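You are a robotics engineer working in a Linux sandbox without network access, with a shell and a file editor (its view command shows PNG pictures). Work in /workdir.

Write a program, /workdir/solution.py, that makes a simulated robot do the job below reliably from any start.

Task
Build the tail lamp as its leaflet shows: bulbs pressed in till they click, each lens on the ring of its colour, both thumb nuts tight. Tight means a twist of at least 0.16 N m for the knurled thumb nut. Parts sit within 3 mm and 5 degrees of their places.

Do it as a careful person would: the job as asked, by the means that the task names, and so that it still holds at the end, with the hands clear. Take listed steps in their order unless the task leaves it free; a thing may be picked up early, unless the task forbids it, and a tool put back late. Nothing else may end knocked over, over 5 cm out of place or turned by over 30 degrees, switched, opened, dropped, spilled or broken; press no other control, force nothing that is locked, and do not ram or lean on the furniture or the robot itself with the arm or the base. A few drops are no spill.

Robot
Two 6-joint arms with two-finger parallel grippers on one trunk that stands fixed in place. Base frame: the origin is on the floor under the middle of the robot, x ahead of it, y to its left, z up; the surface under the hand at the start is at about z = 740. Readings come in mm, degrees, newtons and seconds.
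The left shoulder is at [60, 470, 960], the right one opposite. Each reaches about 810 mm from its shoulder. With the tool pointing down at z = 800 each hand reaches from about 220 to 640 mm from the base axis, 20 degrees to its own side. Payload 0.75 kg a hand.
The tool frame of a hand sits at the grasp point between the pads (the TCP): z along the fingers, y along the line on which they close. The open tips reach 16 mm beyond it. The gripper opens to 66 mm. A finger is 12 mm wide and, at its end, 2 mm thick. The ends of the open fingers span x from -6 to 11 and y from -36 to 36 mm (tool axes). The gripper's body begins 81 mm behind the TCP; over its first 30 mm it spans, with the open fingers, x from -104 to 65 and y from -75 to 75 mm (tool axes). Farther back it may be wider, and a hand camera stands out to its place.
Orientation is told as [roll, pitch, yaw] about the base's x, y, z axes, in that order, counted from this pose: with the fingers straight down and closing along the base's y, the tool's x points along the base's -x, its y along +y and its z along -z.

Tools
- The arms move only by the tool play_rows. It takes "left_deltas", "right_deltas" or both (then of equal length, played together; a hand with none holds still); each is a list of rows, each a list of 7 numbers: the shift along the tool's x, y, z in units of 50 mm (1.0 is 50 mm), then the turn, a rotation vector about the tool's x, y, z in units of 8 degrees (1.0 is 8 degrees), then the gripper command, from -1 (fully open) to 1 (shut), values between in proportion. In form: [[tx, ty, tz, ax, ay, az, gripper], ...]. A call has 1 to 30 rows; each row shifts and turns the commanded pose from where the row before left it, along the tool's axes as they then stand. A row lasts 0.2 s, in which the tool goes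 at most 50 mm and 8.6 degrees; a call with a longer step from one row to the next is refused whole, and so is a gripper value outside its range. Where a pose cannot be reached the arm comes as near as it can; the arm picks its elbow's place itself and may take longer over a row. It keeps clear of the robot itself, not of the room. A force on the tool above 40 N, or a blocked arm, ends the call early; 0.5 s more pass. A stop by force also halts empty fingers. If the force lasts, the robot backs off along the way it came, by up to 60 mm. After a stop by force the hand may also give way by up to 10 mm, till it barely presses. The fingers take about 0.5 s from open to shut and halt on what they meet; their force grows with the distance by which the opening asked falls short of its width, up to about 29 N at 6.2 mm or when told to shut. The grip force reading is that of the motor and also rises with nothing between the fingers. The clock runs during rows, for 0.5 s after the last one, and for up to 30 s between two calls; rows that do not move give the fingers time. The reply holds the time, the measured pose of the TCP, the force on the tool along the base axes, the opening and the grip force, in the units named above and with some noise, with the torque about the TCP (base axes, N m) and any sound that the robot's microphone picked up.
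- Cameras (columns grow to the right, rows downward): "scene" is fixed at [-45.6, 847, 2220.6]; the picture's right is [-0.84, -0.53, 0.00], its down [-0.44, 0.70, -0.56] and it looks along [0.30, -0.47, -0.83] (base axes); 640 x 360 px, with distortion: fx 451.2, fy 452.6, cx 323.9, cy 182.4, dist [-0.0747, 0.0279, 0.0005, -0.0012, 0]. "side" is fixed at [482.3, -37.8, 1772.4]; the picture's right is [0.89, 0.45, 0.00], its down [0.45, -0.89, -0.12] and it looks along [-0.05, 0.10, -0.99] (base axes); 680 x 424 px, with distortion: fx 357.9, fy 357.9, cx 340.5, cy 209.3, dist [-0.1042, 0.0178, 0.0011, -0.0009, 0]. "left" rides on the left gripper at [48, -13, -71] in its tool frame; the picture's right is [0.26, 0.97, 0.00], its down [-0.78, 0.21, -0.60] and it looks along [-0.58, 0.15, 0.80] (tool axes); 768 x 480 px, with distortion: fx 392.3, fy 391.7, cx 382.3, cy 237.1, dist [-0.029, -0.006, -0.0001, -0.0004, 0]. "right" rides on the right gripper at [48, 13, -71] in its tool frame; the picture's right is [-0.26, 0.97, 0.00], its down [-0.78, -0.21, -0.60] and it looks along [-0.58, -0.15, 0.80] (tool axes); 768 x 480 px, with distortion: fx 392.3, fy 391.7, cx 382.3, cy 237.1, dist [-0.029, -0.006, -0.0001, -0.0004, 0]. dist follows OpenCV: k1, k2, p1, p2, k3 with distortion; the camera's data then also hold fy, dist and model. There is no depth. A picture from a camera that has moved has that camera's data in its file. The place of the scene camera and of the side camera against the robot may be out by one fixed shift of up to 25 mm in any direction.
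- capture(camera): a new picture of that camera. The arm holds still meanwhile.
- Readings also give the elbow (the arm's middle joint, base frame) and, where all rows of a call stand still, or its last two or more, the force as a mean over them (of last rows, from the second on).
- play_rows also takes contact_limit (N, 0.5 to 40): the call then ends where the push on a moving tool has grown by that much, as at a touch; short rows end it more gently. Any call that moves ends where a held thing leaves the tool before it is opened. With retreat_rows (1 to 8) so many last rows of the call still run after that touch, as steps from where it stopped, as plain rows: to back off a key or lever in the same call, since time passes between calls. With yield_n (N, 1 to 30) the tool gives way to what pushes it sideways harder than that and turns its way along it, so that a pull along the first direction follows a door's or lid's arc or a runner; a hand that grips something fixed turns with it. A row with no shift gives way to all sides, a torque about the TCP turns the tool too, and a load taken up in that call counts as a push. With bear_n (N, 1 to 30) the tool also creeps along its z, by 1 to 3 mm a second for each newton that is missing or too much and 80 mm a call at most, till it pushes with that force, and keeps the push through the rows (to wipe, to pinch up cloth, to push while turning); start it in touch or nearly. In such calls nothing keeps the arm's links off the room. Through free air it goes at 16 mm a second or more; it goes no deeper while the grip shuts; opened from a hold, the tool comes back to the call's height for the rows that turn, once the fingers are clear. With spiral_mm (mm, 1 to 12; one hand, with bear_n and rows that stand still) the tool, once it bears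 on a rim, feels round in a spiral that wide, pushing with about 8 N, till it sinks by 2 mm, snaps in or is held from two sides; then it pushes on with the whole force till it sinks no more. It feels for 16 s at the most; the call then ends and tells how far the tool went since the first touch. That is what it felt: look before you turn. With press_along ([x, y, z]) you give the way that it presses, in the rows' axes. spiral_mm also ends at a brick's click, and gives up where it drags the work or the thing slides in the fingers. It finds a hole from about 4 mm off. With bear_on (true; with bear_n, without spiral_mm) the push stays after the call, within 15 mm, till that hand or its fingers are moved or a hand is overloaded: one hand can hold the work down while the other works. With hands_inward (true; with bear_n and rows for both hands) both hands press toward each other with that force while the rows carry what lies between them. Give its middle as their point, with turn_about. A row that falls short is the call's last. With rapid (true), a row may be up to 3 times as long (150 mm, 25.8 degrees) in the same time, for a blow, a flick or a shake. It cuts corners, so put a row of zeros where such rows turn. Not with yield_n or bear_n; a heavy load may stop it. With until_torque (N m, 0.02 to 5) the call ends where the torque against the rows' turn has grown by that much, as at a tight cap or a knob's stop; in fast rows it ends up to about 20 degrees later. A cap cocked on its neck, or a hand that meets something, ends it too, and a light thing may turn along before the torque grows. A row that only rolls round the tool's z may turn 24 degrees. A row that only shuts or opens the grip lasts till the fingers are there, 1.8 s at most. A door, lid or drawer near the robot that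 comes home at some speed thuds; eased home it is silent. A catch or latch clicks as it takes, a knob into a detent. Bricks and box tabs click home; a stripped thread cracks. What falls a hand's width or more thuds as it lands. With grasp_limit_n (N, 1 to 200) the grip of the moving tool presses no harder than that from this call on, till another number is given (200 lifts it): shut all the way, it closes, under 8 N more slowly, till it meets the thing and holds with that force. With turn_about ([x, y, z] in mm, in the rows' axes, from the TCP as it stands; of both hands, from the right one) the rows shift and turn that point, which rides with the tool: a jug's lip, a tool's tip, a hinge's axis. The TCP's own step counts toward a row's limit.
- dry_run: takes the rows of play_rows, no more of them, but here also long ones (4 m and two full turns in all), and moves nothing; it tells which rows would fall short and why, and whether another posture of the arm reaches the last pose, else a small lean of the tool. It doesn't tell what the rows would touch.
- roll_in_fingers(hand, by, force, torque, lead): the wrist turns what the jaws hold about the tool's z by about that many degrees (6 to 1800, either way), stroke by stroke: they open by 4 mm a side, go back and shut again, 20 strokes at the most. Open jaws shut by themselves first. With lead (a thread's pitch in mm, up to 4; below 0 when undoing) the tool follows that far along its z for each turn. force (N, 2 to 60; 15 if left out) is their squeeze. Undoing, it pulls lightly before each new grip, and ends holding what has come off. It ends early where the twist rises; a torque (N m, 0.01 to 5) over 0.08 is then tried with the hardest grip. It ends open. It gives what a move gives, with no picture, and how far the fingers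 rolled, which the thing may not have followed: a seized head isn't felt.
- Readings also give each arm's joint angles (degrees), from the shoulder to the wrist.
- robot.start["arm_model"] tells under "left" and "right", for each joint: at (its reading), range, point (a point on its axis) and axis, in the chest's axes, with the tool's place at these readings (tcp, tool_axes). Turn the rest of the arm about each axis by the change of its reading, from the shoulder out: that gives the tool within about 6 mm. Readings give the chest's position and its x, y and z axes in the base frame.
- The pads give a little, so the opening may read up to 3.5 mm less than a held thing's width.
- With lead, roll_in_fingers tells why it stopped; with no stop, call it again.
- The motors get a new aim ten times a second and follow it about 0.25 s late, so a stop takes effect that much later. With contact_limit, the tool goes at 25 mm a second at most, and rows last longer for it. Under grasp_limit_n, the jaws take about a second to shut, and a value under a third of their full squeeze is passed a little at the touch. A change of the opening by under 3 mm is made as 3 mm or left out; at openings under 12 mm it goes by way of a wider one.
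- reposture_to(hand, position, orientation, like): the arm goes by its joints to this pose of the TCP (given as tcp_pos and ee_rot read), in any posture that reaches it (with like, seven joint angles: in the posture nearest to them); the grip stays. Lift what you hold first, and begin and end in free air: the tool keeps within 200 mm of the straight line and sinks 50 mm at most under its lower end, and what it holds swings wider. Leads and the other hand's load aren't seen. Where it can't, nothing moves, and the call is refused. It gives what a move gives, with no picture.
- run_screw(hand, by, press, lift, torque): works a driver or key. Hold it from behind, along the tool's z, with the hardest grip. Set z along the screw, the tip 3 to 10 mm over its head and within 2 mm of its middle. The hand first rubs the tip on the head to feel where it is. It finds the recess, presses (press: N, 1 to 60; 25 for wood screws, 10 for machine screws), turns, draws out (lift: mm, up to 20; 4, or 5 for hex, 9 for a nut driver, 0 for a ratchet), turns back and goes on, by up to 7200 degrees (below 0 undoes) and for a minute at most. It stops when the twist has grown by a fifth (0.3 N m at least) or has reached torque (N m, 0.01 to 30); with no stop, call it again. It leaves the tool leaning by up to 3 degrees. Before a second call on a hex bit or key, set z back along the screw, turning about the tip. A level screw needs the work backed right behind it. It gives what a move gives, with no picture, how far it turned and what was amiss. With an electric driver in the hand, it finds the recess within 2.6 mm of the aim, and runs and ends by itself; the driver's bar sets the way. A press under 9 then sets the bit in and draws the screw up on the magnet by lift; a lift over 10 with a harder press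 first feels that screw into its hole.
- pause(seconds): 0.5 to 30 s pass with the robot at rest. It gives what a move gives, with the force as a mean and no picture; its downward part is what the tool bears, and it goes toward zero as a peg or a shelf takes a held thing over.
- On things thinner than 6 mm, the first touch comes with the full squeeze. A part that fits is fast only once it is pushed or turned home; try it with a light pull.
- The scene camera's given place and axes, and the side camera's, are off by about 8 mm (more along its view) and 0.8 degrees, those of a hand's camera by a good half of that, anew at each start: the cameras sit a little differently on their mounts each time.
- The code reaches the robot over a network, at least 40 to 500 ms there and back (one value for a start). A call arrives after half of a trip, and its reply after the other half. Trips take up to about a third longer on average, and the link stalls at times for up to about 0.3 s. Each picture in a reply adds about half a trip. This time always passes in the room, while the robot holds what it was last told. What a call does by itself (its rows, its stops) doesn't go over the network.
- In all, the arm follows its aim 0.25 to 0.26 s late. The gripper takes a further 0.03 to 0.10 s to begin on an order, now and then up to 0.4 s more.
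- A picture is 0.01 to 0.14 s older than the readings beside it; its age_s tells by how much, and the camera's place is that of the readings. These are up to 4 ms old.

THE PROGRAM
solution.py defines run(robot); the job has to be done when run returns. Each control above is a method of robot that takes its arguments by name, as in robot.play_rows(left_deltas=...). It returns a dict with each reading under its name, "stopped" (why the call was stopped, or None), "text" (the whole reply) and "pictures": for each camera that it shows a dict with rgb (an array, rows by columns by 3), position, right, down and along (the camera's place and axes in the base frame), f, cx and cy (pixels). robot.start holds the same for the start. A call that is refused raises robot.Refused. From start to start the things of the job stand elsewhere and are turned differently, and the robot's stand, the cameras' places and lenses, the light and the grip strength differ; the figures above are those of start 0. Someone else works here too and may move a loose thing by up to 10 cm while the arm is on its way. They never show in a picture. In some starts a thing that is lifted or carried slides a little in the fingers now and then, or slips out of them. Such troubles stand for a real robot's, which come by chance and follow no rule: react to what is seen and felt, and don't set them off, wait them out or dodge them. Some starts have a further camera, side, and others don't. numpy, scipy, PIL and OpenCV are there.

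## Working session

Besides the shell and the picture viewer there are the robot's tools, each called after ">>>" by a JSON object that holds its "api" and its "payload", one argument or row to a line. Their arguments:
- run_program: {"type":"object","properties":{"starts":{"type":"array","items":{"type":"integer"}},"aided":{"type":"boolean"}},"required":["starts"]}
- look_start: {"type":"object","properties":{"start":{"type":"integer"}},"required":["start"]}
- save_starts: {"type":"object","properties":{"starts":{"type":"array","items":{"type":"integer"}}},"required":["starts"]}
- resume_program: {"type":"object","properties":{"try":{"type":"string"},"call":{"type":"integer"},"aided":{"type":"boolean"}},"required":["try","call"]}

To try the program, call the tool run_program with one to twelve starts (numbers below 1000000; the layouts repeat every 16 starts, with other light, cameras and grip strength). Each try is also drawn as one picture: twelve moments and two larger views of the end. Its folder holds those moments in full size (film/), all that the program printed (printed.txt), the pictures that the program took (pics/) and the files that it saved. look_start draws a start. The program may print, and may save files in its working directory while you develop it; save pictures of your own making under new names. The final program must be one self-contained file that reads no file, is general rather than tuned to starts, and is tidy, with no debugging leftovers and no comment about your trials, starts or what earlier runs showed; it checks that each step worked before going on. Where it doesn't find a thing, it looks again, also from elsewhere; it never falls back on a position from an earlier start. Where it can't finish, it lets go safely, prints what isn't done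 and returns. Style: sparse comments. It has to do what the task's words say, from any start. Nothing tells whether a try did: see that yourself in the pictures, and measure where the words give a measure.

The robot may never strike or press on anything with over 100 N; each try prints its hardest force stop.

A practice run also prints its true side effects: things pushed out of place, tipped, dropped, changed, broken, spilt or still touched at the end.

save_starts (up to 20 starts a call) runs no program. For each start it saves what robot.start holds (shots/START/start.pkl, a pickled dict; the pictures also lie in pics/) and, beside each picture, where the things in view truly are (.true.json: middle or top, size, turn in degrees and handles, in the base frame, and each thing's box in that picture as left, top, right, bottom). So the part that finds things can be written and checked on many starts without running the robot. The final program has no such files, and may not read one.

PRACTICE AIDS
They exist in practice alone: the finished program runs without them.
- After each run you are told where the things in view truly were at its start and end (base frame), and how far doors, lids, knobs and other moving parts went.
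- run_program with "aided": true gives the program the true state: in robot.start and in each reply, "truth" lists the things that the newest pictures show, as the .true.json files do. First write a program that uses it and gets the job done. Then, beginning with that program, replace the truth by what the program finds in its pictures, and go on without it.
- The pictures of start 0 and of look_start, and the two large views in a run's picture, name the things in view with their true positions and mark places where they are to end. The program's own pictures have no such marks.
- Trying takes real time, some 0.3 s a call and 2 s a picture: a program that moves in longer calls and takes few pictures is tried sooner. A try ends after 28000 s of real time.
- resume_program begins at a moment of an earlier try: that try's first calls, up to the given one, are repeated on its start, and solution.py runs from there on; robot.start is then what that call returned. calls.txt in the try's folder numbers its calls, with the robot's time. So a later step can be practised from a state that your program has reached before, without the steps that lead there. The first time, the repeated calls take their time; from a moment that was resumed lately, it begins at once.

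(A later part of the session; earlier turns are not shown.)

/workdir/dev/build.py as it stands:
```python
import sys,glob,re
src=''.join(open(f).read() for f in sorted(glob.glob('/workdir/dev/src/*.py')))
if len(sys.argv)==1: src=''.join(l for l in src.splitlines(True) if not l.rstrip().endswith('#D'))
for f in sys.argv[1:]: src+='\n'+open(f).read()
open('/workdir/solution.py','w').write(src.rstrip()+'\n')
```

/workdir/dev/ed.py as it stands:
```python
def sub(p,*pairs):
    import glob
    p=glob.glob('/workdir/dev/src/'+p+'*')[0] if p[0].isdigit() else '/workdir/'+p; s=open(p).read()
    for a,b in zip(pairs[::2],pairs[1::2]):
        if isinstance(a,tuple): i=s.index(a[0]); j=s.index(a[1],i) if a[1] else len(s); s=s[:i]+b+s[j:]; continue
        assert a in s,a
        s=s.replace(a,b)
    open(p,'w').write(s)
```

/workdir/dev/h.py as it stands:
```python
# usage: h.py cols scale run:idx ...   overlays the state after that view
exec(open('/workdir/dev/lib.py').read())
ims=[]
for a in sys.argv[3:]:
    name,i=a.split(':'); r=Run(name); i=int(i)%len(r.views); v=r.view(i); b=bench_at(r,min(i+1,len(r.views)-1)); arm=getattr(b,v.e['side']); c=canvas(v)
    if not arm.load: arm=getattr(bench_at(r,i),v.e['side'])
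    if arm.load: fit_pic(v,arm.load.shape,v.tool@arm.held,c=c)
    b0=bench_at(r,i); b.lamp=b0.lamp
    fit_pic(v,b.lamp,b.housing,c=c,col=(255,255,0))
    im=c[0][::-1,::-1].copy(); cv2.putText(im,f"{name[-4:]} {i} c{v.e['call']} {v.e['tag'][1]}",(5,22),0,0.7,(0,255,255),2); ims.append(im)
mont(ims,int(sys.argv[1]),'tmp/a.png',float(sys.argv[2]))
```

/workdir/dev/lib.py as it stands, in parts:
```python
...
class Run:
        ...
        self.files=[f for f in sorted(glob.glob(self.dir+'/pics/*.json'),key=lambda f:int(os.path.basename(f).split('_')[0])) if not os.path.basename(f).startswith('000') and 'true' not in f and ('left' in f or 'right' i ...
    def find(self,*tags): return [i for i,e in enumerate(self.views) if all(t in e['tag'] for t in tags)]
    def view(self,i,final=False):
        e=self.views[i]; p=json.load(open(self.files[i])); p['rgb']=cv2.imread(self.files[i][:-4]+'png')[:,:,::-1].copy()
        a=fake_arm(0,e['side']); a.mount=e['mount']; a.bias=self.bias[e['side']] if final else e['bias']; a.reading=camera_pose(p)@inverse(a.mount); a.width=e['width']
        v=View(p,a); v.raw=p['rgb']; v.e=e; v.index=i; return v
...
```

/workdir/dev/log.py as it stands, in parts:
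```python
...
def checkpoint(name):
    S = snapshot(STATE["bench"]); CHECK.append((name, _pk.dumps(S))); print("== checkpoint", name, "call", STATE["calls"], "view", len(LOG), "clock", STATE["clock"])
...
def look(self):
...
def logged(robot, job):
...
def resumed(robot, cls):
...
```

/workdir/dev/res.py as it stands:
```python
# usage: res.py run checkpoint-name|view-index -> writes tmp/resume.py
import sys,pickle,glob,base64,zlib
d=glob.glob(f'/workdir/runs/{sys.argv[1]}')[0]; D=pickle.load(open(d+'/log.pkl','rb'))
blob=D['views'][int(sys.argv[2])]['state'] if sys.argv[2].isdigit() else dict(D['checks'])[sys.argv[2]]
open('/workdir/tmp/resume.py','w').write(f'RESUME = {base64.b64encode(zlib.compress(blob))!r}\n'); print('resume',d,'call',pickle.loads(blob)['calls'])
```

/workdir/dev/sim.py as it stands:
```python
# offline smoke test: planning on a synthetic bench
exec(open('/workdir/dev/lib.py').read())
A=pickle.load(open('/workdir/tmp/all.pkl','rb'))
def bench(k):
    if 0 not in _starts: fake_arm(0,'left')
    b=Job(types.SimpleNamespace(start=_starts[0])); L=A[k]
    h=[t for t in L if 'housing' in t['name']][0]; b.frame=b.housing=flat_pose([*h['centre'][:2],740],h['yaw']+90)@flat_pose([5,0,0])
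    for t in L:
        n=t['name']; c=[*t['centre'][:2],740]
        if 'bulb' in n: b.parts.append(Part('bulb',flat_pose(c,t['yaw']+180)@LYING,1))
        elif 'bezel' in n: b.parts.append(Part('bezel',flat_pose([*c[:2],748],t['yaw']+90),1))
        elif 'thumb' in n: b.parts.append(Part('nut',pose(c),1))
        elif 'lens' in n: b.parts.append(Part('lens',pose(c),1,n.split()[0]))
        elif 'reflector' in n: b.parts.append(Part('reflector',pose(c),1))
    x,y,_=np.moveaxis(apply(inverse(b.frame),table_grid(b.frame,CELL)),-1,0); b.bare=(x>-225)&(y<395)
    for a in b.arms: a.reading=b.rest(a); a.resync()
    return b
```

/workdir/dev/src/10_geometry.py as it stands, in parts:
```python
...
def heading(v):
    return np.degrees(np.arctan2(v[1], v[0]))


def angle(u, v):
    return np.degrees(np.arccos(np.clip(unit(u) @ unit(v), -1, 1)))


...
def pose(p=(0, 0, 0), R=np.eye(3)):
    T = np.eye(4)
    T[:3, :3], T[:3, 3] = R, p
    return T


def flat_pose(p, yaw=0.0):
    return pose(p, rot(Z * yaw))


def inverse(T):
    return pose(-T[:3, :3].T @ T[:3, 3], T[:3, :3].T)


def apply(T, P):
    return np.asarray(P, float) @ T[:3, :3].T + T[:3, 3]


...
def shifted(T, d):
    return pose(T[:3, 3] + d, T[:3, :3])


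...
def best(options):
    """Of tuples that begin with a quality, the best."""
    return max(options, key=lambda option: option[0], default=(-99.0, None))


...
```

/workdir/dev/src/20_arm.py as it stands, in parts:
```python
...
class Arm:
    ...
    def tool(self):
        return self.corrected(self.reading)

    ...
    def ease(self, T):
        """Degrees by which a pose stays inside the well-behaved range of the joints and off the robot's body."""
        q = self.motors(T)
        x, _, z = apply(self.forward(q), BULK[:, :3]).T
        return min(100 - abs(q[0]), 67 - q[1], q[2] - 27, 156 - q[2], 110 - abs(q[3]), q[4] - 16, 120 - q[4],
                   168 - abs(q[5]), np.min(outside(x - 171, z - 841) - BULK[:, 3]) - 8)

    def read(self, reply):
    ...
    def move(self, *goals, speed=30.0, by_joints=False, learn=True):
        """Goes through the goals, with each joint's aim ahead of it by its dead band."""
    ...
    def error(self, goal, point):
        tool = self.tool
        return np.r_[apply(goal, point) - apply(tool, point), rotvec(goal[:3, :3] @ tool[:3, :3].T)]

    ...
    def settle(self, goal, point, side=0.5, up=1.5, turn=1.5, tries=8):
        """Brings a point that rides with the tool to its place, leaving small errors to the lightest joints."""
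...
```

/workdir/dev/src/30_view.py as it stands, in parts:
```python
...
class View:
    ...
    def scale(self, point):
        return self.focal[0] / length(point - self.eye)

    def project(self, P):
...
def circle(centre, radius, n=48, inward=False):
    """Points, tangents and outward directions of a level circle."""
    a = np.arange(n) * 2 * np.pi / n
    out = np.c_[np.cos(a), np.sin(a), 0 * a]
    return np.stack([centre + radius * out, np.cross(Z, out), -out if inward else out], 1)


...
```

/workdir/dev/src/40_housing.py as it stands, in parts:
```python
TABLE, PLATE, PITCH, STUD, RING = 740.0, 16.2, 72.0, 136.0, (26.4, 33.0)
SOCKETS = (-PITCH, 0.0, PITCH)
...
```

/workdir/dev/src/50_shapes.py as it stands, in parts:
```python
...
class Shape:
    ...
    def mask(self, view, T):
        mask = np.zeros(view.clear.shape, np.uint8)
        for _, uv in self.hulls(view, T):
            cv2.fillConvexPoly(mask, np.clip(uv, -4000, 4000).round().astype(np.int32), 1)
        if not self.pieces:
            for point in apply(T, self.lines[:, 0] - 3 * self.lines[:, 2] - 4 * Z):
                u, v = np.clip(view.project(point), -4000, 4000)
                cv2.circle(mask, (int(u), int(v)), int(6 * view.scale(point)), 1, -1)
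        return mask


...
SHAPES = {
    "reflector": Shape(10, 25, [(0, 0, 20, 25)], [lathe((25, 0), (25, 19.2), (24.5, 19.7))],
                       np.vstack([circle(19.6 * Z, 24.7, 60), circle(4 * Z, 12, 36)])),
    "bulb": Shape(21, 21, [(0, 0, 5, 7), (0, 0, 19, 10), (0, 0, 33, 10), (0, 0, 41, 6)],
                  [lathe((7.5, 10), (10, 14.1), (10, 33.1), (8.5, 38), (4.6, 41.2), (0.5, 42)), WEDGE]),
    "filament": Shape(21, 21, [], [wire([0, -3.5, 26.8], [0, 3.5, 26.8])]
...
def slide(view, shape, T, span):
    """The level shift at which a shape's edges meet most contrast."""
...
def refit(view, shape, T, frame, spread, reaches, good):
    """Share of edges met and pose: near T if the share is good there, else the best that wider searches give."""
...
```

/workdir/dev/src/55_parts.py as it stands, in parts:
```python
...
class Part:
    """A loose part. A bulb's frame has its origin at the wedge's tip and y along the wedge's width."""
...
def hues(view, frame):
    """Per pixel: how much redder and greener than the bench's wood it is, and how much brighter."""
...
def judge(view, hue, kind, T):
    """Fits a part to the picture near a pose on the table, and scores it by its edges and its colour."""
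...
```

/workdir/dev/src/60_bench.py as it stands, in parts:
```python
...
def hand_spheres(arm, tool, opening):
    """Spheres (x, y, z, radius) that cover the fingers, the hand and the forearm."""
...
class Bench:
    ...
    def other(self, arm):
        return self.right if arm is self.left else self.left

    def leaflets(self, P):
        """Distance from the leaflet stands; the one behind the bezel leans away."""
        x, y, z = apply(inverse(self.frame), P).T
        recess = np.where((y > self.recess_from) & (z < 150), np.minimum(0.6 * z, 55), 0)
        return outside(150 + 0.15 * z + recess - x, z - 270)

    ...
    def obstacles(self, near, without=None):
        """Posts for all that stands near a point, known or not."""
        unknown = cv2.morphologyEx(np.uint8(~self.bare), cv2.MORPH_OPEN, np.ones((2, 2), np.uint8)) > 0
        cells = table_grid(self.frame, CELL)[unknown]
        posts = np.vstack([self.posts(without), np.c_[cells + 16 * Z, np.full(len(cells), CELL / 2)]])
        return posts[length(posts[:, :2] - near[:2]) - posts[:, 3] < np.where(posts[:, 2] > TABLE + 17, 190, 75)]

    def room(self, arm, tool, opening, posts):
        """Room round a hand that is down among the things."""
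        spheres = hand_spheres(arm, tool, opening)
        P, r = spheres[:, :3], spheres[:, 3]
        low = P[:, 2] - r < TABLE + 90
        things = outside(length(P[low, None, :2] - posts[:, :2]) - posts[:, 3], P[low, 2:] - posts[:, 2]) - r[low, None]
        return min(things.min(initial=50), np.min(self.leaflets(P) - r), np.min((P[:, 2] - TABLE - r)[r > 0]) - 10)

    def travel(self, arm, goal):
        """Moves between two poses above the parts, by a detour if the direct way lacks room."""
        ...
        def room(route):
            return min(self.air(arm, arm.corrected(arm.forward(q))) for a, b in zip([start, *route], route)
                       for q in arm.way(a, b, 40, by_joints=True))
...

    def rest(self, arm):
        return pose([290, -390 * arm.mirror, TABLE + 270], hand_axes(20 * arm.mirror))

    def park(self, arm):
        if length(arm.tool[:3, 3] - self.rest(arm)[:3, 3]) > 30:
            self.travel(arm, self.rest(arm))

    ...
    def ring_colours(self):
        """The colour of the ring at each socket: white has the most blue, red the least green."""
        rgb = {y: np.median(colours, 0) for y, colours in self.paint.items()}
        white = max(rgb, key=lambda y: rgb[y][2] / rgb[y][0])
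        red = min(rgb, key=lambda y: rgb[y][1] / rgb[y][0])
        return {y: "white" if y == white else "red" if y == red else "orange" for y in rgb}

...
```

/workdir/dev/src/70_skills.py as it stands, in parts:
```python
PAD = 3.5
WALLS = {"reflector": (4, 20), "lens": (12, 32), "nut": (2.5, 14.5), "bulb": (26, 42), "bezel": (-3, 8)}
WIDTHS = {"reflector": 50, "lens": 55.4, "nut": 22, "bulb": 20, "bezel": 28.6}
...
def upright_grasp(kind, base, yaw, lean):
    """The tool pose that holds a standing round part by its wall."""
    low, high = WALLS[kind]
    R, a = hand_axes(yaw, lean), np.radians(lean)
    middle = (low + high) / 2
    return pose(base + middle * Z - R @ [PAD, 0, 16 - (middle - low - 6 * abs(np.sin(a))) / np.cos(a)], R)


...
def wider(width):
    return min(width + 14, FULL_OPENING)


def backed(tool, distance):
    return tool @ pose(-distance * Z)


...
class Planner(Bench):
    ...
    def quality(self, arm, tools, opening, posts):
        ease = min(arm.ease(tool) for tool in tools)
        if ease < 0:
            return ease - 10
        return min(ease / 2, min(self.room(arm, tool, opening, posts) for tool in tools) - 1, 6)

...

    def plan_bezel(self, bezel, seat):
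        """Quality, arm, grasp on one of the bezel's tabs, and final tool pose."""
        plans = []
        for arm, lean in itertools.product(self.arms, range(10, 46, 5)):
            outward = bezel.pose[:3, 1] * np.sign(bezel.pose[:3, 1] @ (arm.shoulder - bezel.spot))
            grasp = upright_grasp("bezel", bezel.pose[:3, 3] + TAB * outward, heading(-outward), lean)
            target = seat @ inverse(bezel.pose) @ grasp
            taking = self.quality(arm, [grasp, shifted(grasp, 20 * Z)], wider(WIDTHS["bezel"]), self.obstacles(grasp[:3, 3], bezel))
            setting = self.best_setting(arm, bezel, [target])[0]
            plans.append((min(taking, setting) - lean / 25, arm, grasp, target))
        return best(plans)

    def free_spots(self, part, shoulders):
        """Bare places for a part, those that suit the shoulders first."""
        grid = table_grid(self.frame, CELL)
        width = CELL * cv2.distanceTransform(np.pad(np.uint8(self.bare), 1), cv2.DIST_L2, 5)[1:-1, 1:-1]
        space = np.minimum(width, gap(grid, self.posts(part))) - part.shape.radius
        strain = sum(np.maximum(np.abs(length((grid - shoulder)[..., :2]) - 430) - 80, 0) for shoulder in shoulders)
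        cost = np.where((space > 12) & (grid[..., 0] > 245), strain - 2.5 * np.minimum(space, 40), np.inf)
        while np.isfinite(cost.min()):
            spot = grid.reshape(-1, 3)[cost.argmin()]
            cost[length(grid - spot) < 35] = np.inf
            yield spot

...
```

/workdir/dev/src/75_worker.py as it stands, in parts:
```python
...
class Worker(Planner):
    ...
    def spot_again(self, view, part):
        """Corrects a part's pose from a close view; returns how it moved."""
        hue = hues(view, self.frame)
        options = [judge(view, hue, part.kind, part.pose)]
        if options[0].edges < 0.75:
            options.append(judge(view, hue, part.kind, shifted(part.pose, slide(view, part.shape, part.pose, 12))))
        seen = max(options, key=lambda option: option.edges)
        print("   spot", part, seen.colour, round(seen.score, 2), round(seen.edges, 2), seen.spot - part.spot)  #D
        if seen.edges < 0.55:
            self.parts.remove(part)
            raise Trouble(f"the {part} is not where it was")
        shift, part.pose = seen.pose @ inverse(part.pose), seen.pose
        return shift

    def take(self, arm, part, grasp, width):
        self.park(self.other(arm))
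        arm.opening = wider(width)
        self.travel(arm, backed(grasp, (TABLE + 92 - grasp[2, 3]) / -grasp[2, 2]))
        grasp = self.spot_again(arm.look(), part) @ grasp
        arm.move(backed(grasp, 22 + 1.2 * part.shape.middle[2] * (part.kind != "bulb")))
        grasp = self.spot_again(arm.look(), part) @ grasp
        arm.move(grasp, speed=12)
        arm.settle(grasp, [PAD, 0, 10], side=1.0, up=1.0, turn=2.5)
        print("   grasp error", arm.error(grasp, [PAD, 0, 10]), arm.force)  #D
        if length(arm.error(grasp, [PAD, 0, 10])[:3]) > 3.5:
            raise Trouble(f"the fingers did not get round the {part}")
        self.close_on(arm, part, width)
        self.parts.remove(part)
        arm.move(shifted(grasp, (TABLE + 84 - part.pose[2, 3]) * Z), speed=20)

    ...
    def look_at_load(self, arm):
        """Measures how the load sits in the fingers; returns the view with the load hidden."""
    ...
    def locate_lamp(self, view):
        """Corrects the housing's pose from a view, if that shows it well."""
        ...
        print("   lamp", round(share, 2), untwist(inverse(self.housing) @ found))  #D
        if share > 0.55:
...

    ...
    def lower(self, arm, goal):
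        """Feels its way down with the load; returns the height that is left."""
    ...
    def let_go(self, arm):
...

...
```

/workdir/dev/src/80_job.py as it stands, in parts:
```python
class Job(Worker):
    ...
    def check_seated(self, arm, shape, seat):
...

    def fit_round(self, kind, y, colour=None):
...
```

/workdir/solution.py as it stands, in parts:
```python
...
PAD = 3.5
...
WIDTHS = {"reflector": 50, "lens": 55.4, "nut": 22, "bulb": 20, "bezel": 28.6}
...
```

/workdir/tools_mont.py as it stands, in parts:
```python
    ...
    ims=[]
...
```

```bash
cd /workdir && sed -i "s/    for a in b.arms: a.reading=b.rest(a); a.resync()/    b.recess_from=apply(inverse(b.frame),[p for p in b.parts if p.kind=='bezel'][0].spot)[1]-215\n&/" dev/sim.py && cat > dev/p4.py <<'E'
exec(open('/workdir/dev/sim.py').read())
for k in range(16):
    b=bench(k); bz=[p for p in b.parts if p.kind=='bezel'][0]
    for y in SOCKETS: b.lamp.members.append((SHAPES['lens'],pose([0,y,16])))
    b.parts=[p for p in b.parts if p.kind in('bezel','nut')]
    yaw=heading((inverse(b.housing)@bz.pose)[:3,0]); seat=b.housing@flat_pose([0,0,18],180*round(yaw/180))
    for arm in b.arms:
        out=[]
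        for lean in range(0,46,9):
            outward = bz.pose[:3, 1] * np.sign(bz.pose[:3, 1] @ (arm.shoulder - bz.spot))
            grasp = upright_grasp("bezel", bz.pose[:3, 3] + TAB * outward, heading(-outward), lean); target=seat@inverse(bz.pose)@grasp
            out.append(f"{arm.ease(grasp):4.0f}/{b.room(arm,grasp,42,b.obstacles(grasp[:3,3],bz)):3.0f} {arm.ease(target):3.0f}/{b.room(arm,target,38,b.obstacles(target[:3,3],bz)):3.0f} |")
        print(f'{k:2d}',arm.side[0],*out)
E
python dev/p4.py
```

```text
 0 l  -15/ 20  18/ -1 |  -15/ 20  21/ -1 |   -7/ 20  23/ -1 |   -2/ 20  23/ -1 |   -1/ 18  23/ -1 |   -1/ 12  21/ -1 |
 0 r  -15/ 20  -2/ -1 |  -15/ 20   7/ -1 |  -15/ 20  12/ -1 |  -15/ 20  15/ -1 |  -15/ 18  16/ -1 |  -10/ 12  16/ -1 |
 1 l  -15/ 28  14/ -1 |   -5/ 28  19/ -1 |    3/ 28  22/ -1 |    6/ 28  24/ -1 |    8/ 25  22/ -1 |    8/ 13  23/ -1 |
 1 r  -15/ 27  14/ -1 |  -15/ 27  18/ -1 |   -9/ 28  20/ -1 |   -1/ 28  21/ -1 |    1/ 28  21/ -1 |    1/ 13  20/ -1 |
 2 l  -15/  9  23/ -1 |    1/  9  26/ -1 |    6/  9  26/ -1 |    8/  9  22/ -1 |    9/  6  22/ -1 |    8/  0  27/ -1 |
 2 r   10/ 13  25/ -1 |   14/ 14  29/ -1 |   17/ 14  20/ -1 |   19/ 14  15/ -1 |   19/ 13  15/ -1 |   18/  6  20/ -1 |
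 3 l  -15/ 20  19/ -1 |  -15/ 21  21/ -1 |   -6/ 21  23/ -1 |   -1/ 21  23/ -1 |    1/ 21  22/ -1 |    0/ 13  20/ -1 |
 3 r  -15/  3  18/ -1 |    2/  3  22/ -1 |    8/  1  24/ -1 |   11/  1  15/ -1 |   12/ -3  12/ -1 |   12/ -9  15/ -1 |
 4 l  -15/ 32   4/ -1 |  -15/ 32  11/ -1 |   -3/ 32  15/ -1 |    2/ 32  17/ -1 |    4/ 29  18/ -1 |    4/ 13  18/ -1 |
 4 r  -15/ 23  20/ -1 |  -15/ 24  23/ -1 |   -3/ 25  25/ -1 |    2/ 25  26/ -1 |    4/ 24  25/ -1 |    4/ 13  23/ -1 |
 5 l   22/ 26  30/ -1 |   25/ 27  23/ -1 |   26/ 27  18/ -1 |   26/ 23  17/ -1 |   26/ 19  21/ -1 |   24/ 13  27/ -1 |
 5 r  -15/ 27   3/ -1 |  -15/ 27  10/ -1 |  -15/ 26  15/ -1 |  -15/ 27  17/ -1 |  -12/ 23  19/ -1 |   -6/ 13  18/ -1 |
 6 l    0/ 23  25/ -1 |    5/ 24  27/ -1 |    8/ 24  28/ -1 |   10/ 24  28/ -1 |   10/ 24  27/ -1 |    9/ 13  25/ -1 |
 6 r  -15/  6 -15/ -1 |  -15/  6 -15/ -1 |  -15/  4  -3/ -1 |  -15/  4   5/ -1 |  -15/ -0   8/ -1 |  -16/ -6   9/ -1 |
 7 l   25/ 17  28/ -1 |   27/ 17  26/ -1 |   27/ 16  17/ -1 |   26/ 17  12/ -1 |   27/ 13  13/ -1 |   25/  7  19/ -1 |
 7 r  -15/ 25  18/ -1 |  -15/ 26  21/ -1 |  -15/ 26  23/ -1 |  -15/ 25  24/ -1 |  -15/ 23  24/ -1 |   -7/ 13  23/ -1 |
 8 l  -15/ 23  14/ -1 |   -3/ 24  19/ -1 |    4/ 25  22/ -1 |    8/ 25  23/ -1 |   10/ 25  20/ -1 |   10/ 13  22/ -1 |
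 8 r   14/ 27  28/ -1 |   17/ 28  28/ -1 |   19/ 30  22/ -1 |   20/ 31  19/ -1 |   19/ 29  21/ -1 |   18/ 13  26/ -1 |
 9 l    5/ 14  25/ -1 |   11/ 14  28/ -1 |   14/ 14  21/ -1 |   16/ 14  17/ -1 |   16/ 12  17/ -1 |   16/  6  21/ -1 |
 9 r    5/ 14  25/ -1 |   10/ 14  29/ -1 |   14/ 14  22/ -1 |   15/ 14  18/ -1 |   16/ 12  19/ -1 |   15/  6  24/ -1 |
10 l    9/ 25  23/ -1 |   13/ 25  26/ -1 |   16/ 25  25/ -1 |   17/ 25  21/ -1 |   17/ 23  21/ -1 |   15/ 13  25/ -1 |
10 r  -15/ 25  19/ -1 |  -15/ 25  22/ -1 |   -1/ 25  25/ -1 |    4/ 25  23/ -1 |    6/ 23  22/ -1 |    6/ 13  25/ -1 |
11 l    9/ 25  28/ -1 |   12/ 26  30/ -1 |   14/ 26  25/ -1 |   15/ 26  24/ -1 |   15/ 24  26/ -1 |   13/ 13  28/ -1 |
11 r   -0/ 21  18/ -1 |    8/ 21  23/ -1 |   12/ 21  23/ -1 |   15/ 21  15/ -1 |   16/ 18  12/ -1 |   16/ 12  15/ -1 |
12 l  -15/ 14 -15/ -1 |  -15/ 14  -0/ -1 |  -15/ 14   7/ -1 |  -15/ 14  11/ -1 |  -15/ 12  13/ -1 |  -17/  5  13/ -1 |
12 r    8/ 14  28/ -1 |   11/ 14  29/ -1 |   13/ 14  25/ -1 |   14/ 14  23/ -1 |   14/ 12  25/ -1 |   12/  5  29/ -1 |
13 l   23/ 20  27/ -1 |   26/ 20  19/ -1 |   27/ 20  14/ -1 |   25/ 20  13/ -1 |   26/ 18  17/ -1 |   25/ 11  22/ -1 |
13 r  -15/ 25   8/ -1 |  -15/ 25  14/ -1 |  -15/ 25  18/ -1 |   -0/ 25  20/ -1 |    3/ 24  21/ -1 |    4/ 13  20/ -1 |
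14 l   -0/ 27  25/ -1 |    5/ 28  27/ -1 |    9/ 28  28/ -1 |   10/ 28  27/ -1 |   10/ 26  28/ -1 |    9/ 13  26/ -1 |
14 r  -15/ 28  11/ -1 |   -0/ 28  16/ -1 |    6/ 28  20/ -1 |   10/ 28  22/ -1 |   11/ 26  18/ -1 |   11/ 13  19/ -1 |
15 l  -15/ 13  20/ -1 |   -2/ 13  24/ -1 |    5/ 13  26/ -1 |    8/ 13  22/ -1 |    9/ 11  21/ -1 |    9/  5  25/ -1 |
15 r   11/ 13  27/ -1 |   15/ 13  27/ -1 |   18/ 13  20/ -1 |   19/ 13  16/ -1 |   19/ 11  17/ -1 |   18/  5  22/ -1 |
```

```bash
cd /workdir && python - <<'E'
import pickle
A=pickle.load(open('/workdir/tmp/all.pkl','rb'))
for t in A[10]:
    if any(w in t['name'] for w in('bezel','thumb','housing')): print(t)
E
grep -n "checkpoint" runs/012_start10/out.txt; ls runs/012_start10; tail -5 runs/012_start10/calls.txt | cut -c1-200
```

```text
{'name': 'tail lamp housing', 'centre': [434.0, 15.0, 757.0], 'size': [312.0, 96.0, 34.0], 'yaw': -89.0, 'tilt': 0, 'foot_top_z': [740.0, 774.0], 'box': [-17, -19, 333, 131]}
{'name': 'chrome bezel', 'centre': [544.0, 54.0, 752.0], 'size': [301.0, 74.0, 8.0], 'yaw': -89.0, 'tilt': 0, 'foot_top_z': [748.0, 756.0], 'box': [14, 111, 347, 215]}
{'name': 'knurled thumb nut', 'centre': [407.0, 248.0, 747.0], 'size': [22.0, 22.0, 15.0], 'yaw': -162.0, 'tilt': 0, 'foot_top_z': [740.0, 755.0], 'box': [418, 59, 447, 91]}
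{'name': 'knurled thumb nut', 'centre': [517.0, -213.0, 747.0], 'size': [22.0, 22.0, 15.0], 'yaw': 66.0, 'tilt': 0, 'foot_top_z': [740.0, 755.0]}
14:== checkpoint surveyed call 77 view 39 clock 149.2
108:== checkpoint reflectors call 193 view 58 clock 331.2
241:== checkpoint bulbs call 362 view 89 clock 657.1
calls.txt
film
film.png
log.pkl
out.txt
pics
printed.txt
solution.py
460 808.7 s play_rows
461 810.1 s play_rows
462 811.5 s play_rows
463 813.1 s play_rows
464 814.7 s play_rows
```

```bash
cd /workdir && python - <<'E'
exec(open('dev/ed.py').read())
sub('70','"bezel": (-3, 8)}','"bezel": (0, 8)}',
'''    return pose(base + middle * Z - R @ [PAD, 0, 16 - (middle - low - 6 * abs(np.sin(a))) / np.cos(a)], R)''',
'''    return pose(base + middle * Z - R @ [PAD * (kind != "nut"), 0, 16 - (middle - low - 6 * abs(np.sin(a))) / np.cos(a)], R)''',
('    def plan_bezel','    def free_spots'),
'''    def plan_bezel(self, bezel, seat):
        """Quality, arm, grasp on one of the bezel's tabs, and final tool pose."""
        plans = []
        for arm, lean in itertools.product(self.arms, range(10, 46, 5)):
            outward = bezel.pose[:3, 1] * np.sign(bezel.pose[:3, 1] @ (arm.shoulder - bezel.spot))
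            grasp = upright_grasp("bezel", bezel.pose[:3, 3] + TAB * outward, heading(-outward), lean)
            target = seat @ inverse(bezel.pose) @ grasp
            taking = self.quality(arm, [grasp, shifted(grasp, 20 * Z)], wider(WIDTHS["bezel"]), self.obstacles(grasp[:3, 3], bezel))
            plans.append((min(taking, arm.ease(target) / 2) - lean / 25, arm, grasp, target))
        return best(plans)

''')
sub('60','''    def rest(self, arm):''','''    def drawn_in(self, arm, tool):
        """The pose, moved toward the robot as far as the leaflets and the arm's reach require."""
        for distance in range(0, 61, 10):
            nearer = shifted(tool, -distance * self.frame[:3, 0])
            spheres = hand_spheres(arm, nearer, arm.opening)
            if np.min(self.leaflets(spheres[:, :3]) - spheres[:, 3]) > 8 and (arm.ease(nearer) > 3 or tool[0, 3] < 400):
                break
        return nearer

    def rest(self, arm):''')
sub('75',('        hue = hues(view, self.frame)\n        options = [judge','        print("   spot"'),
'''        if part.kind == "bezel":
            share, found = refit(view, part.shape, part.pose, part.pose, [4, 4, 0.7, 0.1, 0.1, 1.5], (2.5, 1.6, 1.2, 0.8), 0.8)
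            seen = Part("bezel", found, share)
        else:
            hue = hues(view, self.frame)
            seen = judge(view, hue, part.kind, part.pose)
            if seen.edges < 0.75:
                second = judge(view, hue, part.kind, shifted(part.pose, slide(view, part.shape, part.pose, 12)))
                seen = max(seen, second, key=lambda option: option.edges)
''',
'''        self.travel(arm, backed(grasp, (TABLE + 92 - grasp[2, 3]) / -grasp[2, 2]))
''','''        self.travel(arm, self.drawn_in(arm, backed(grasp, (TABLE + 92 - grasp[2, 3]) / -grasp[2, 2])))
''',
'''        arm.move(shifted(grasp, (TABLE + 84 - part.pose[2, 3]) * Z), speed=20)''',
'''        arm.move(shifted(grasp, 25 * Z), self.drawn_in(arm, shifted(grasp, (TABLE + 84 - part.pose[2, 3]) * Z)), speed=20)''')
E
cat > dev/t7.py <<'E'
def job(robot):
    b = resumed(robot, Job)
    bz = next(p for p in b.parts if p.kind == "bezel")
    b.recess_from = apply(inverse(b.frame), bz.spot)[1] - 215
    for y in SOCKETS[::-1]:
        print('## lens', y); b.fit_round('lens', y, b.ring_colours()[y])
    checkpoint('lenses')
    yaw = heading((inverse(b.housing) @ bz.pose)[:3, 0])
    seat = flat_pose([0, 0, 18], 180 * round(yaw / 180))
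    q, arm, grasp, target = b.plan_bezel(bz, b.housing @ seat)
    print('plan', q, arm.side, angle(grasp[:3, 2], -Z))
    b.take(arm, bz, grasp, WIDTHS["bezel"])
    b.locate_lamp(b.look_at_load(arm))
    def goal(h): return shifted(b.housing @ seat, h * Z) @ inverse(arm.held)
    arm.move(goal(62), speed=15)
    b.locate_lamp(b.look_at_load(arm))
    checkpoint('over')
def run(robot): logged(robot, job)
E
python dev/p4.py | head -4; python dev/res.py 012_start10 bulbs; python dev/build.py dev/log.py tmp/resume.py dev/t7.py
```

```text
 0 l  -15/ 22  18/  2 |  -15/ 21  21/  2 |   -6/ 21  23/  2 |   -1/ 20  24/  2 |   -0/ 20  23/  2 |   -1/ 14  21/  2 |
 0 r  -15/ 22  -2/  2 |  -15/ 21   7/  2 |  -15/ 21  12/  2 |  -15/ 20  15/  2 |  -15/ 20  17/  2 |   -9/ 14  17/  2 |
 1 l  -15/ 30  15/  2 |   -5/ 29  19/  2 |    3/ 28  22/  2 |    7/ 27  24/  2 |    8/ 27  22/  2 |    8/ 16  24/  2 |
 1 r  -15/ 28  15/  2 |  -15/ 28  18/  2 |   -8/ 29  21/  2 |   -1/ 29  22/  2 |    1/ 29  21/  2 |    1/ 16  20/  2 |
resume /workdir/runs/012_start10 call 362
```

>>> {"api": "resume_program", "payload": {
  "try": "012_start10",
  "call": 362
}}

```text
start 10: the program ran to its end; ended at 856 s after 122 calls; force stops 0; side effects: tl bezel is still touched; picture: runs/013_start10/film.png
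truly, at the start (base frame, mm): tail lamp housing middle [434.0, 15.0, 757.0], turned -89.0 degrees; lamp reflector middle [308.0, 381.0, 750.0], turned -30.0 degrees; orange lens middle [316.0, -347.0, 765.0], turned -20.0 degrees; lamp reflector middle [430.0, 331.0, 750.0], turned 14.0 degrees; red lens middle [324.0, -110.0, 765.0], turned 134.0 degrees; lamp reflector middle [552.0, 370.0, 750.0], turned -144.0 degrees; white lens middle [435.0, -283.0, 765.0], turned 77.0 degrees; chrome bezel middle [544.0, 54.0, 752.0], turned -89.0 degrees; wedge bulb middle [530.0, 262.0, 750.0], turned 27.0 degrees; wedge bulb middle [473.0, 243.0, 750.0], turned 92.0 degrees; wedge bulb middle [408.0, -179.0, 750.0], turned 146.0 degrees; knurled thumb nut middle [407.0, 248.0, 747.0], turned -162.0 degrees; knurled thumb nut middle [517.0, -213.0, 747.0], turned 66.0 degrees; tail lamp leaflet middle [752.0, 181.0, 873.0], turned -81.0 degrees; dirty filter middle [456.0, -463.0, 762.0], turned -86.0 degrees
truly, at the end (base frame, mm): tail lamp housing middle [438.0, 16.0, 757.0], turned -89.0 degrees; lamp reflector middle [444.0, 88.0, 766.0], turned -60.0 degrees; orange lens middle [444.0, 89.0, 781.0], turned -80.0 degrees; lamp reflector middle [446.0, 16.0, 766.0], turned -32.0 degrees; red lens middle [446.0, 16.0, 781.0], turned 178.0 degrees; lamp reflector middle [446.0, -55.0, 766.0], turned 132.0 degrees; white lens middle [446.0, -56.0, 781.0], turned 90.0 degrees; chrome bezel middle [446.0, 16.0, 824.0], turned -91.0 degrees; wedge bulb middle [447.0, -56.0, 779.0], turned 91.0 degrees; wedge bulb middle [445.0, 16.0, 779.0], turned 91.0 degrees; wedge bulb middle [444.0, 88.0, 779.0], turned -89.0 degrees; knurled thumb nut middle [407.0, 248.0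, 747.0], turned -162.0 degrees; knurled thumb nut middle [517.0, -213.0, 747.0], turned 66.0 degrees; tail lamp leaflet middle [752.0, 181.0, 873.0], turned -81.0 degrees; dirty filter middle [456.0, -463.0, 762.0], turned -86.0 degrees; wing nut middle [430.0, -639.0, 873.0], turned -89.0 degrees
truly, parts that move: blue kit box left back ear turns from 90 (shut) to 0 (open) degrees: 0 at the start, 0 to 0 on the way, 0 at the end; blue kit box left lid wing turns from 90 (shut) to 0 (open) degrees: 0 at the start, 0 to 0 on the way, 0 at the end
   refit [0.62, 0.72]   lamp 0.72 [-0.14 -0.84 -0.41 -0.04 -0.06  1.08]
== checkpoint over call 484 view 20 clock 854.7
calls 484 pictures 20 clock 854.7 real 181 cpu 6
```

```bash
cd /workdir && cat runs/013_start10/out.txt | cut -c1-170 | grep -v "near\|view" ; python dev/h.py 2 0.45 013_start10:16 013_start10:17 013_start10:18 013_start10:19
```

```text
## lens 72.0
   plans [(3.5, np.float64(0.96))]
   right lean 35.00000000016366 yaw 47.85635383216683
   spot orange lens orange 0.94 0.94 [ 0.76 -0.85  0.  ]
   spot orange lens orange 0.86 0.86 [-0.15  0.26  0.  ]
   grasp error [ 0.22 -0.63  0.1   0.08  0.18 -0.1 ] [ 0.7 -0.3 -2.1]
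   width 55.5 [ 0.7  -0.23  0.67]
   refit [0.89]   in hand 0.89 [ 0.08 -0.7  -0.07 -3.41 -0.69 -0.08]
   refit [0.89]   lamp 0.89 [ 0.26  0.09  0.01 -0.    0.   -0.11]
   refit [0.85, 0.88]   in hand 0.88 [-0.07 -0.01 -0.02 -0.06  0.5   0.28]
   refit [0.93]   lamp 0.93 [ 0.2  -0.09 -0.1  -0.    0.    0.26]
   entry [ 0.4   0.04 -0.66  0.23 -0.44 -0.05] [-0.6 -1.8 -1. ]
   down [-0.02  0.69 20.06  0.33  0.03  0.17] [0.2 1.6 1.1]
   down [-0.29  0.29 16.04  0.26  0.1   0.18] [0.  0.3 0.9]
   down [ 0.11  0.59 11.64  0.22  0.05  0.13] [-1.5 -2.9  0.4]
   down [ 0.15 -0.19  6.14  0.03  0.13 -0.02] [-2.9 -4.2  0.4]
   down [ 0.34  0.37  2.13  0.23  0.05 -0.04] [-2.7 -5.2  2.6]
   down [ 0.77  1.24  2.03  0.5  -0.09  0.04] [-3.5 -6.4  6.5]
   refit [0.92]   lamp 0.92 [-0.01  0.47  0.48 -0.02  0.   -0.14]
   seated 0.9 [-0.18 -0.15  0.43  0.12 -0.28  0.  ]
## lens 0.0
   plans [(4.7, np.float64(0.99))]
   right lean 20.000000000314866 yaw 51.28450180207499
   spot red lens red 0.89 0.89 [-0.44  0.13  0.  ]
   spot red lens red 0.81 0.84 [ 0.45 -0.1   0.  ]
   grasp error [ 0.81  0.17  0.25  0.26 -0.1   0.01] [-1.6 -1.8  2.1]
   width 55.0 [-1.84 -2.81  2.23]
   refit [0.94]   in hand 0.94 [-0.72  0.06  0.37 -0.06  3.16  0.02]
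   refit [0.83]   lamp 0.83 [-0.06 -0.18  0.08 -0.   -0.01  0.09]
   refit [0.94]   in hand 0.94 [ 0.08  0.04 -0.06  0.17 -0.02 -0.03]
   refit [0.86]   lamp 0.86 [-0.05  0.25  0.56  0.02  0.02 -0.32]
   entry [-0.56  0.23 -1.16  0.17  0.1  -0.43] [-0.9 -1.9 -1.1]
   down [ 1.37  0.78 20.66  0.14 -0.22  0.1 ] [0.1 0.9 3.1]
   down [ 1.71  1.19 19.96  0.29 -0.35  0.11] [-0.3 -0.4  4.6]
   refit [0.94]   in hand 0.94 [-0.58 -0.    0.07  0.14  1.69 -0.01]
   refit [0.87]   lamp 0.87 [ 0.05  0.43  0.52  0.01  0.02 -0.03]
   entry [-0.28 -0.47 -1.46 -0.5  -0.    0.13] [ 0.   0.7 -1.9]
   down [-0.29 -1.35 19.27 -0.13  0.18 -0.16] [-2.2 -2.8  1. ]
   down [ 0.16 -1.61 14.56 -0.12  0.19 -0.24] [-1.8 -4.1  1.2]
   down [ 0.56 -0.73 10.57 -0.08 -0.08 -0.1 ] [-1.7 -3.3  1.5]
   down [ 0.76 -0.73  6.96 -0.13 -0.14 -0.03] [-2.3 -2.4  1.4]
   down [ 0.81 -0.58  2.35 -0.13 -0.13 -0.02] [-2.7 -2.8  1.4]
   down [ 1.4   0.62  1.75  0.18 -0.38  0.1 ] [-2.2 -2.4  3.7]
   refit [0.89]   lamp 0.89 [0.56 0.38 0.46 0.03 0.02 0.04]
   seated 0.92 [-0.23 -0.1   0.37  0.29  0.09 -0.  ]
## lens -72.0
   plans [(5.6, np.float64(0.85))]
   right lean 10.000000000649868 yaw 42.63269647638415
   spot white lens white 0.89 0.9 [0.18 0.06 0.  ]
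   spot white lens white 0.84 0.86 [-0.    0.07  0.  ]
   grasp error [-0.53 -0.39  0.4  -0.08  0.4  -0.14] [-0.1  0.3 -1.1]
   width 55.5 [-0.04 -0.81  0.75]
   refit [0.94]   in hand 0.94 [-0.46 -0.07  0.34 -1.54  3.24  0.01]
   refit [0.75]   lamp 0.75 [ 0.08  0.04  0.03  0.    0.   -0.07]
   refit [0.86]   in hand 0.86 [-0.   -0.02 -0.68 -0.68  0.89  0.01]
   refit [0.63, 0.7]   lamp 0.7 [-0.11  0.02  0.7   0.06  0.05 -1.35]
   entry [ 0.09  0.87  1.37  0.03 -0.02  0.07] [-0.4  0.4 -0.8]
   down [-0.6  -0.44 16.8   0.13  0.15 -0.19] [-2.7 -3.1  2.3]
   down [ 0.33  0.22 12.27  0.21  0.21 -0.35] [-1.8 -2.9  1.4]
   down [ 0.85  1.06  8.88  0.34 -0.08 -0.45] [0.5 0.3 2. ]
   down [ 0.61  0.89  5.66  0.35 -0.07 -0.34] [-0.4  0.5  1.1]
   down [ 0.59  1.22  2.55  0.35 -0.06 -0.32] [ 0.5 -0.5  2.1]
   down [ 1.05  1.71  2.05  0.48 -0.21 -0.31] [-0.6 -0.4  5.4]
   refit [0.79]   lamp 0.79 [ 0.13  0.25  0.6  -0.01  0.02  0.2 ]
   seated 0.9 [ 0.02 -0.04  1.16 -0.12 -0.05  0.  ]
plan 5.6 left 10.000000000649868
   refit [0.91]   spot bezel None 0.91 0.91 [0.19 0.47 0.  ]
   refit [0.85]   spot bezel None 0.85 0.85 [0.1  0.19 0.  ]
   grasp error [-0.8   0.85  0.29  0.28  0.04  0.22] [ 0.9 -0.9 -1. ]
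   width 29.2 [0.17 0.07 0.86]
   refit [0.93]   in hand 0.93 [-0.72  0.74  1.39 -0.08  0.25 -0.09]
   refit [0.68]   lamp 0.68 [-1.13  0.76  0.1   0.01  0.   -0.47]
   refit [0.93]   in hand 0.93 [0.26 0.47 0.21 0.15 0.21 0.16]
   refit [0.62, 0.72]   lamp 0.72 [-0.14 -0.84 -0.41 -0.04 -0.06  1.08]
```

View /workdir/tmp/a.png

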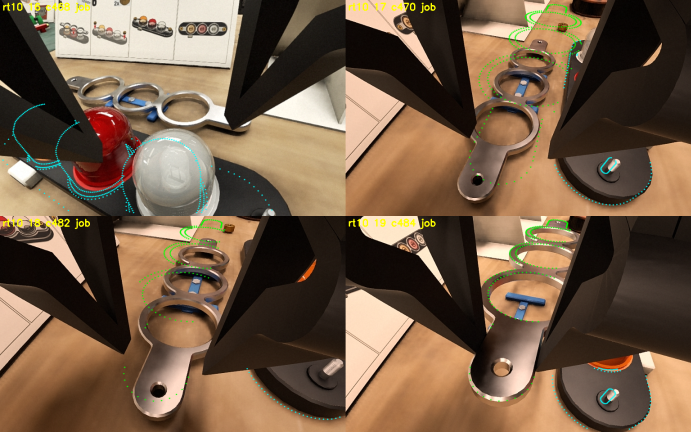

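```bash
cd /workdir && python - <<'E'
exec(open('dev/ed.py').read())
sub('dev/lib.py',"    def find(self,*tags)","        self.files=self.files[len(self.files)-len(self.views):]\n    def find(self,*tags)")
E
python dev/h.py 2 0.55 013_start10:18 013_start10:19
```

```text
(no output)
```

View /workdir/tmp/a.png

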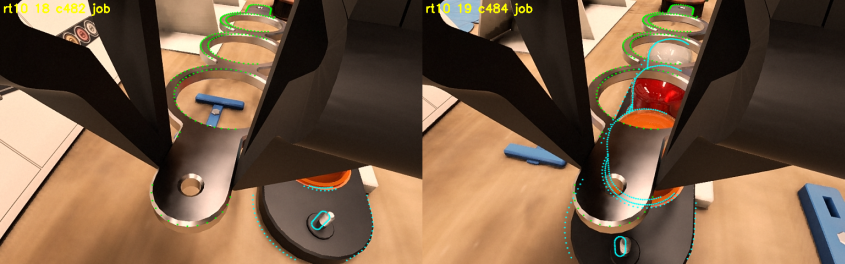

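```bash
cd /workdir && python - <<'E'
exec(open('dev/ed.py').read())
sub('50',('        if not self.pieces:\n','        return mask'),
'''        if not self.pieces:
            tabs = np.outer(np.r_[-144:-107:4, 108:145:4], Y) + 4 * Z
            for point in apply(T, np.vstack([self.lines[:, 0] - 3 * self.lines[:, 2] - 4 * Z, tabs])):
                u, v = np.clip(view.project(point), -4000, 4000)
                cv2.circle(mask, (int(u), int(v)), int(5.5 * view.scale(point)), 1, -1)
''')
E
cat > dev/t7.py <<'E'
def job(robot):
    b = resumed(robot, Job)
    bz = next(p for p in b.parts if p.kind == "bezel")
    yaw = heading((inverse(b.housing) @ bz.pose)[:3, 0])
    seat = flat_pose([0, 0, 18], 180 * round(yaw / 180))
    q, arm, grasp, target = b.plan_bezel(bz, b.housing @ seat)
    print('plan', q, arm.side, angle(grasp[:3, 2], -Z))
    b.park(b.other(arm)); arm.opening = 66
    for h in (110, 70):
        b.travel(arm, shifted(target, h * Z)); b.locate_lamp(arm.look())
    b.take(arm, bz, grasp, WIDTHS["bezel"])
    b.look_at_load(arm)
    def goal(h): return shifted(b.housing @ seat, h * Z) @ inverse(arm.held)
    H = b.housing
    for h in (70, 54, 40, 27):
        arm.move(goal(h), speed=15)
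        print('err', arm.error(goal(h), arm.held[:3, 3]))
        b.locate_lamp(b.look_at_load(arm)); b.housing = H
    for h in (22, 19): arm.move(goal(h), speed=4)
    arm.settle(goal(19), arm.held[:3, 3], side=0.6, turn=0.3)
    print('entry', arm.error(goal(19), arm.held[:3, 3]))
    print(b.lower(arm, goal(0)))
    b.locate_lamp(b.look_at_load(arm))
    b.let_go(arm)
    b.check_seated(arm, bz.shape, seat)
    checkpoint('bezel')
def run(robot): logged(robot, job)
E
python dev/res.py 013_start10 lenses; python dev/build.py dev/log.py tmp/resume.py dev/t7.py
```

```text
resume /workdir/runs/013_start10 call 465
```

>>> {"api": "resume_program", "payload": {
  "try": "013_start10",
  "call": 465
}}

```text
start 10: the program ran to its end; ended at 878 s after 32 calls; force stops 0; side effects: none; picture: runs/014_start10/film.png
truly, at the start (base frame, mm): tail lamp housing middle [434.0, 15.0, 757.0], turned -89.0 degrees; lamp reflector middle [308.0, 381.0, 750.0], turned -30.0 degrees; orange lens middle [316.0, -347.0, 765.0], turned -20.0 degrees; lamp reflector middle [430.0, 331.0, 750.0], turned 14.0 degrees; red lens middle [324.0, -110.0, 765.0], turned 134.0 degrees; lamp reflector middle [552.0, 370.0, 750.0], turned -144.0 degrees; white lens middle [435.0, -283.0, 765.0], turned 77.0 degrees; chrome bezel middle [544.0, 54.0, 752.0], turned -89.0 degrees; wedge bulb middle [530.0, 262.0, 750.0], turned 27.0 degrees; wedge bulb middle [473.0, 243.0, 750.0], turned 92.0 degrees; wedge bulb middle [408.0, -179.0, 750.0], turned 146.0 degrees; knurled thumb nut middle [407.0, 248.0, 747.0], turned -162.0 degrees; knurled thumb nut middle [517.0, -213.0, 747.0], turned 66.0 degrees; tail lamp leaflet middle [752.0, 181.0, 873.0], turned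 -81.0 degrees; dirty filter middle [456.0, -463.0, 762.0], turned -86.0 degrees
truly, at the end (base frame, mm): tail lamp housing middle [438.0, 17.0, 757.0], turned -89.0 degrees; lamp reflector middle [444.0, 89.0, 766.0], turned -60.0 degrees; orange lens middle [444.0, 90.0, 781.0], turned -80.0 degrees; lamp reflector middle [445.0, 17.0, 766.0], turned -31.0 degrees; red lens middle [445.0, 18.0, 781.0], turned 178.0 degrees; lamp reflector middle [446.0, -55.0, 766.0], turned 132.0 degrees; white lens middle [445.0, -54.0, 781.0], turned 90.0 degrees; chrome bezel middle [445.0, 17.0, 763.0], turned -89.0 degrees; wedge bulb middle [446.0, -55.0, 779.0], turned 91.0 degrees; wedge bulb middle [445.0, 17.0, 779.0], turned 91.0 degrees; wedge bulb middle [444.0, 89.0, 779.0], turned -89.0 degrees; knurled thumb nut middle [407.0, 248.0, 747.0], turned -162.0 degrees; knurled thumb nut middle [517.0, -213.0, 747.0], turned 66.0 degrees; tail lamp leaflet middle [752.0, 181.0, 873.0], turned -81.0 degrees; dirty filter middle [456.0, -463.0, 762.0], turned -86.0 degrees; wing nut middle [430.0, -639.0, 873.0], turned -89.0 degrees
truly, parts that move: blue kit box left lid wing turns from 90 (shut) to 0 (open) degrees: 0 at the start, 0 to 0 on the way, 0 at the end
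   seated 0.63 [ 0.27  0.81  0.7   0.07 -0.16  0.  ]
== checkpoint bezel call 497 view 11 clock 877.3
calls 497 pictures 11 clock 877.3 real 78 cpu 7
```

```bash
cd /workdir && cat runs/014_start10/out.txt | cut -c1-170 | grep -v "near\|view" ; python dev/h.py 2 0.55 014_start10:1 014_start10:8 014_start10:9 014_start10:10
```

```text
plan 5.6 left 10.000000000649868
   refit [0.74]   lamp 0.74 [ 0.18  0.65  0.07  0.02 -0.    0.73]
   refit [0.75]   lamp 0.75 [-0.2   0.03  0.28  0.03  0.    0.2 ]
   refit [0.91]   spot bezel None 0.91 0.91 [0.29 0.37 0.  ]
   refit [0.86]   spot bezel None 0.86 0.86 [0.   0.25 0.  ]
   grasp error [-0.24 -0.67 -0.75 -0.02 -0.05  0.12] [-2.9  1.5  1.6]
   width 29.2 [-3.77  2.03  1.69]
   refit [0.94]   in hand 0.94 [-0.09 -1.3  -0.22 -0.26  0.03 -0.12]
err [ 1.5   0.75 -0.64  0.03  0.18  0.44]
   refit [0.9]   in hand 0.9 [ 0.57 -0.3  -0.35 -0.07  0.06  0.15]
   refit [0.82]   lamp 0.82 [-0.5  -0.74 -0.12 -0.    0.01  0.12]
err [ 1.49  0.34  0.91  0.04 -0.    0.12]
   refit [0.91]   in hand 0.91 [ 0.02  0.06 -0.04  0.08  0.06  0.02]
   refit [0.67, 0.73]   lamp 0.73 [-1.84 -0.9  -0.56 -0.03 -0.02 -0.4 ]
err [-0.28 -0.16 -0.58 -0.1   0.12 -0.06]
   refit [0.94]   in hand 0.94 [-0.27  0.24  0.16  0.17  0.15 -0.04]
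   refit [0.56, 0.56, 0.63, 0.7]   lamp 0.7 [ 3.09 -1.78 -3.72  0.19 -0.3   1.31]
err [-1.1   0.17  0.44 -0.22 -0.04 -0.34]
   refit [0.87]   in hand 0.87 [-0.1  -0.05 -0.01 -0.04 -0.08 -0.03]
   refit [0.53, 0.66, 0.67, 0.29]   lamp 0.67 [ 1.2  -3.35 -0.74  0.03  0.04 -0.19]
entry [ 0.25 -0.53 -0.07  0.02  0.01  0.05]
   down [ 0.45 -0.25 14.87  0.08  0.09  0.03] [-2.3  1.8  0.4]
   down [ 0.34 -0.5   9.44 -0.05  0.1   0.19] [-1.2 -0.4 -0.3]
   down [-0.59  0.11  3.5   0.15  0.4   0.22] [-1.7  1.1  0.3]
   down [ 0.17  0.01 -0.14  0.04  0.12 -0.05] [-1.2  1.9  2.8]
   down [ 0.29 -0.23  0.07 -0.06  0.03 -0.14] [-2.4  0.8  6. ]
0.07184297707954101
   refit [0.75, 0.73, 0.76, 0.71]   in hand 0.76 [-3.43  2.    1.85 -0.42  0.17 -1.61]
   refit [0.61, 0.65, 0.62, 0.71]   lamp 0.71 [-0.78 -0.52 -2.23  0.41  0.1  -0.43]
   refit [0.71]   lamp 0.71 [ 0.55  0.16 -0.68 -0.02  0.    0.06]
   seated 0.63 [ 0.27  0.81  0.7   0.07 -0.16  0.  ]
```

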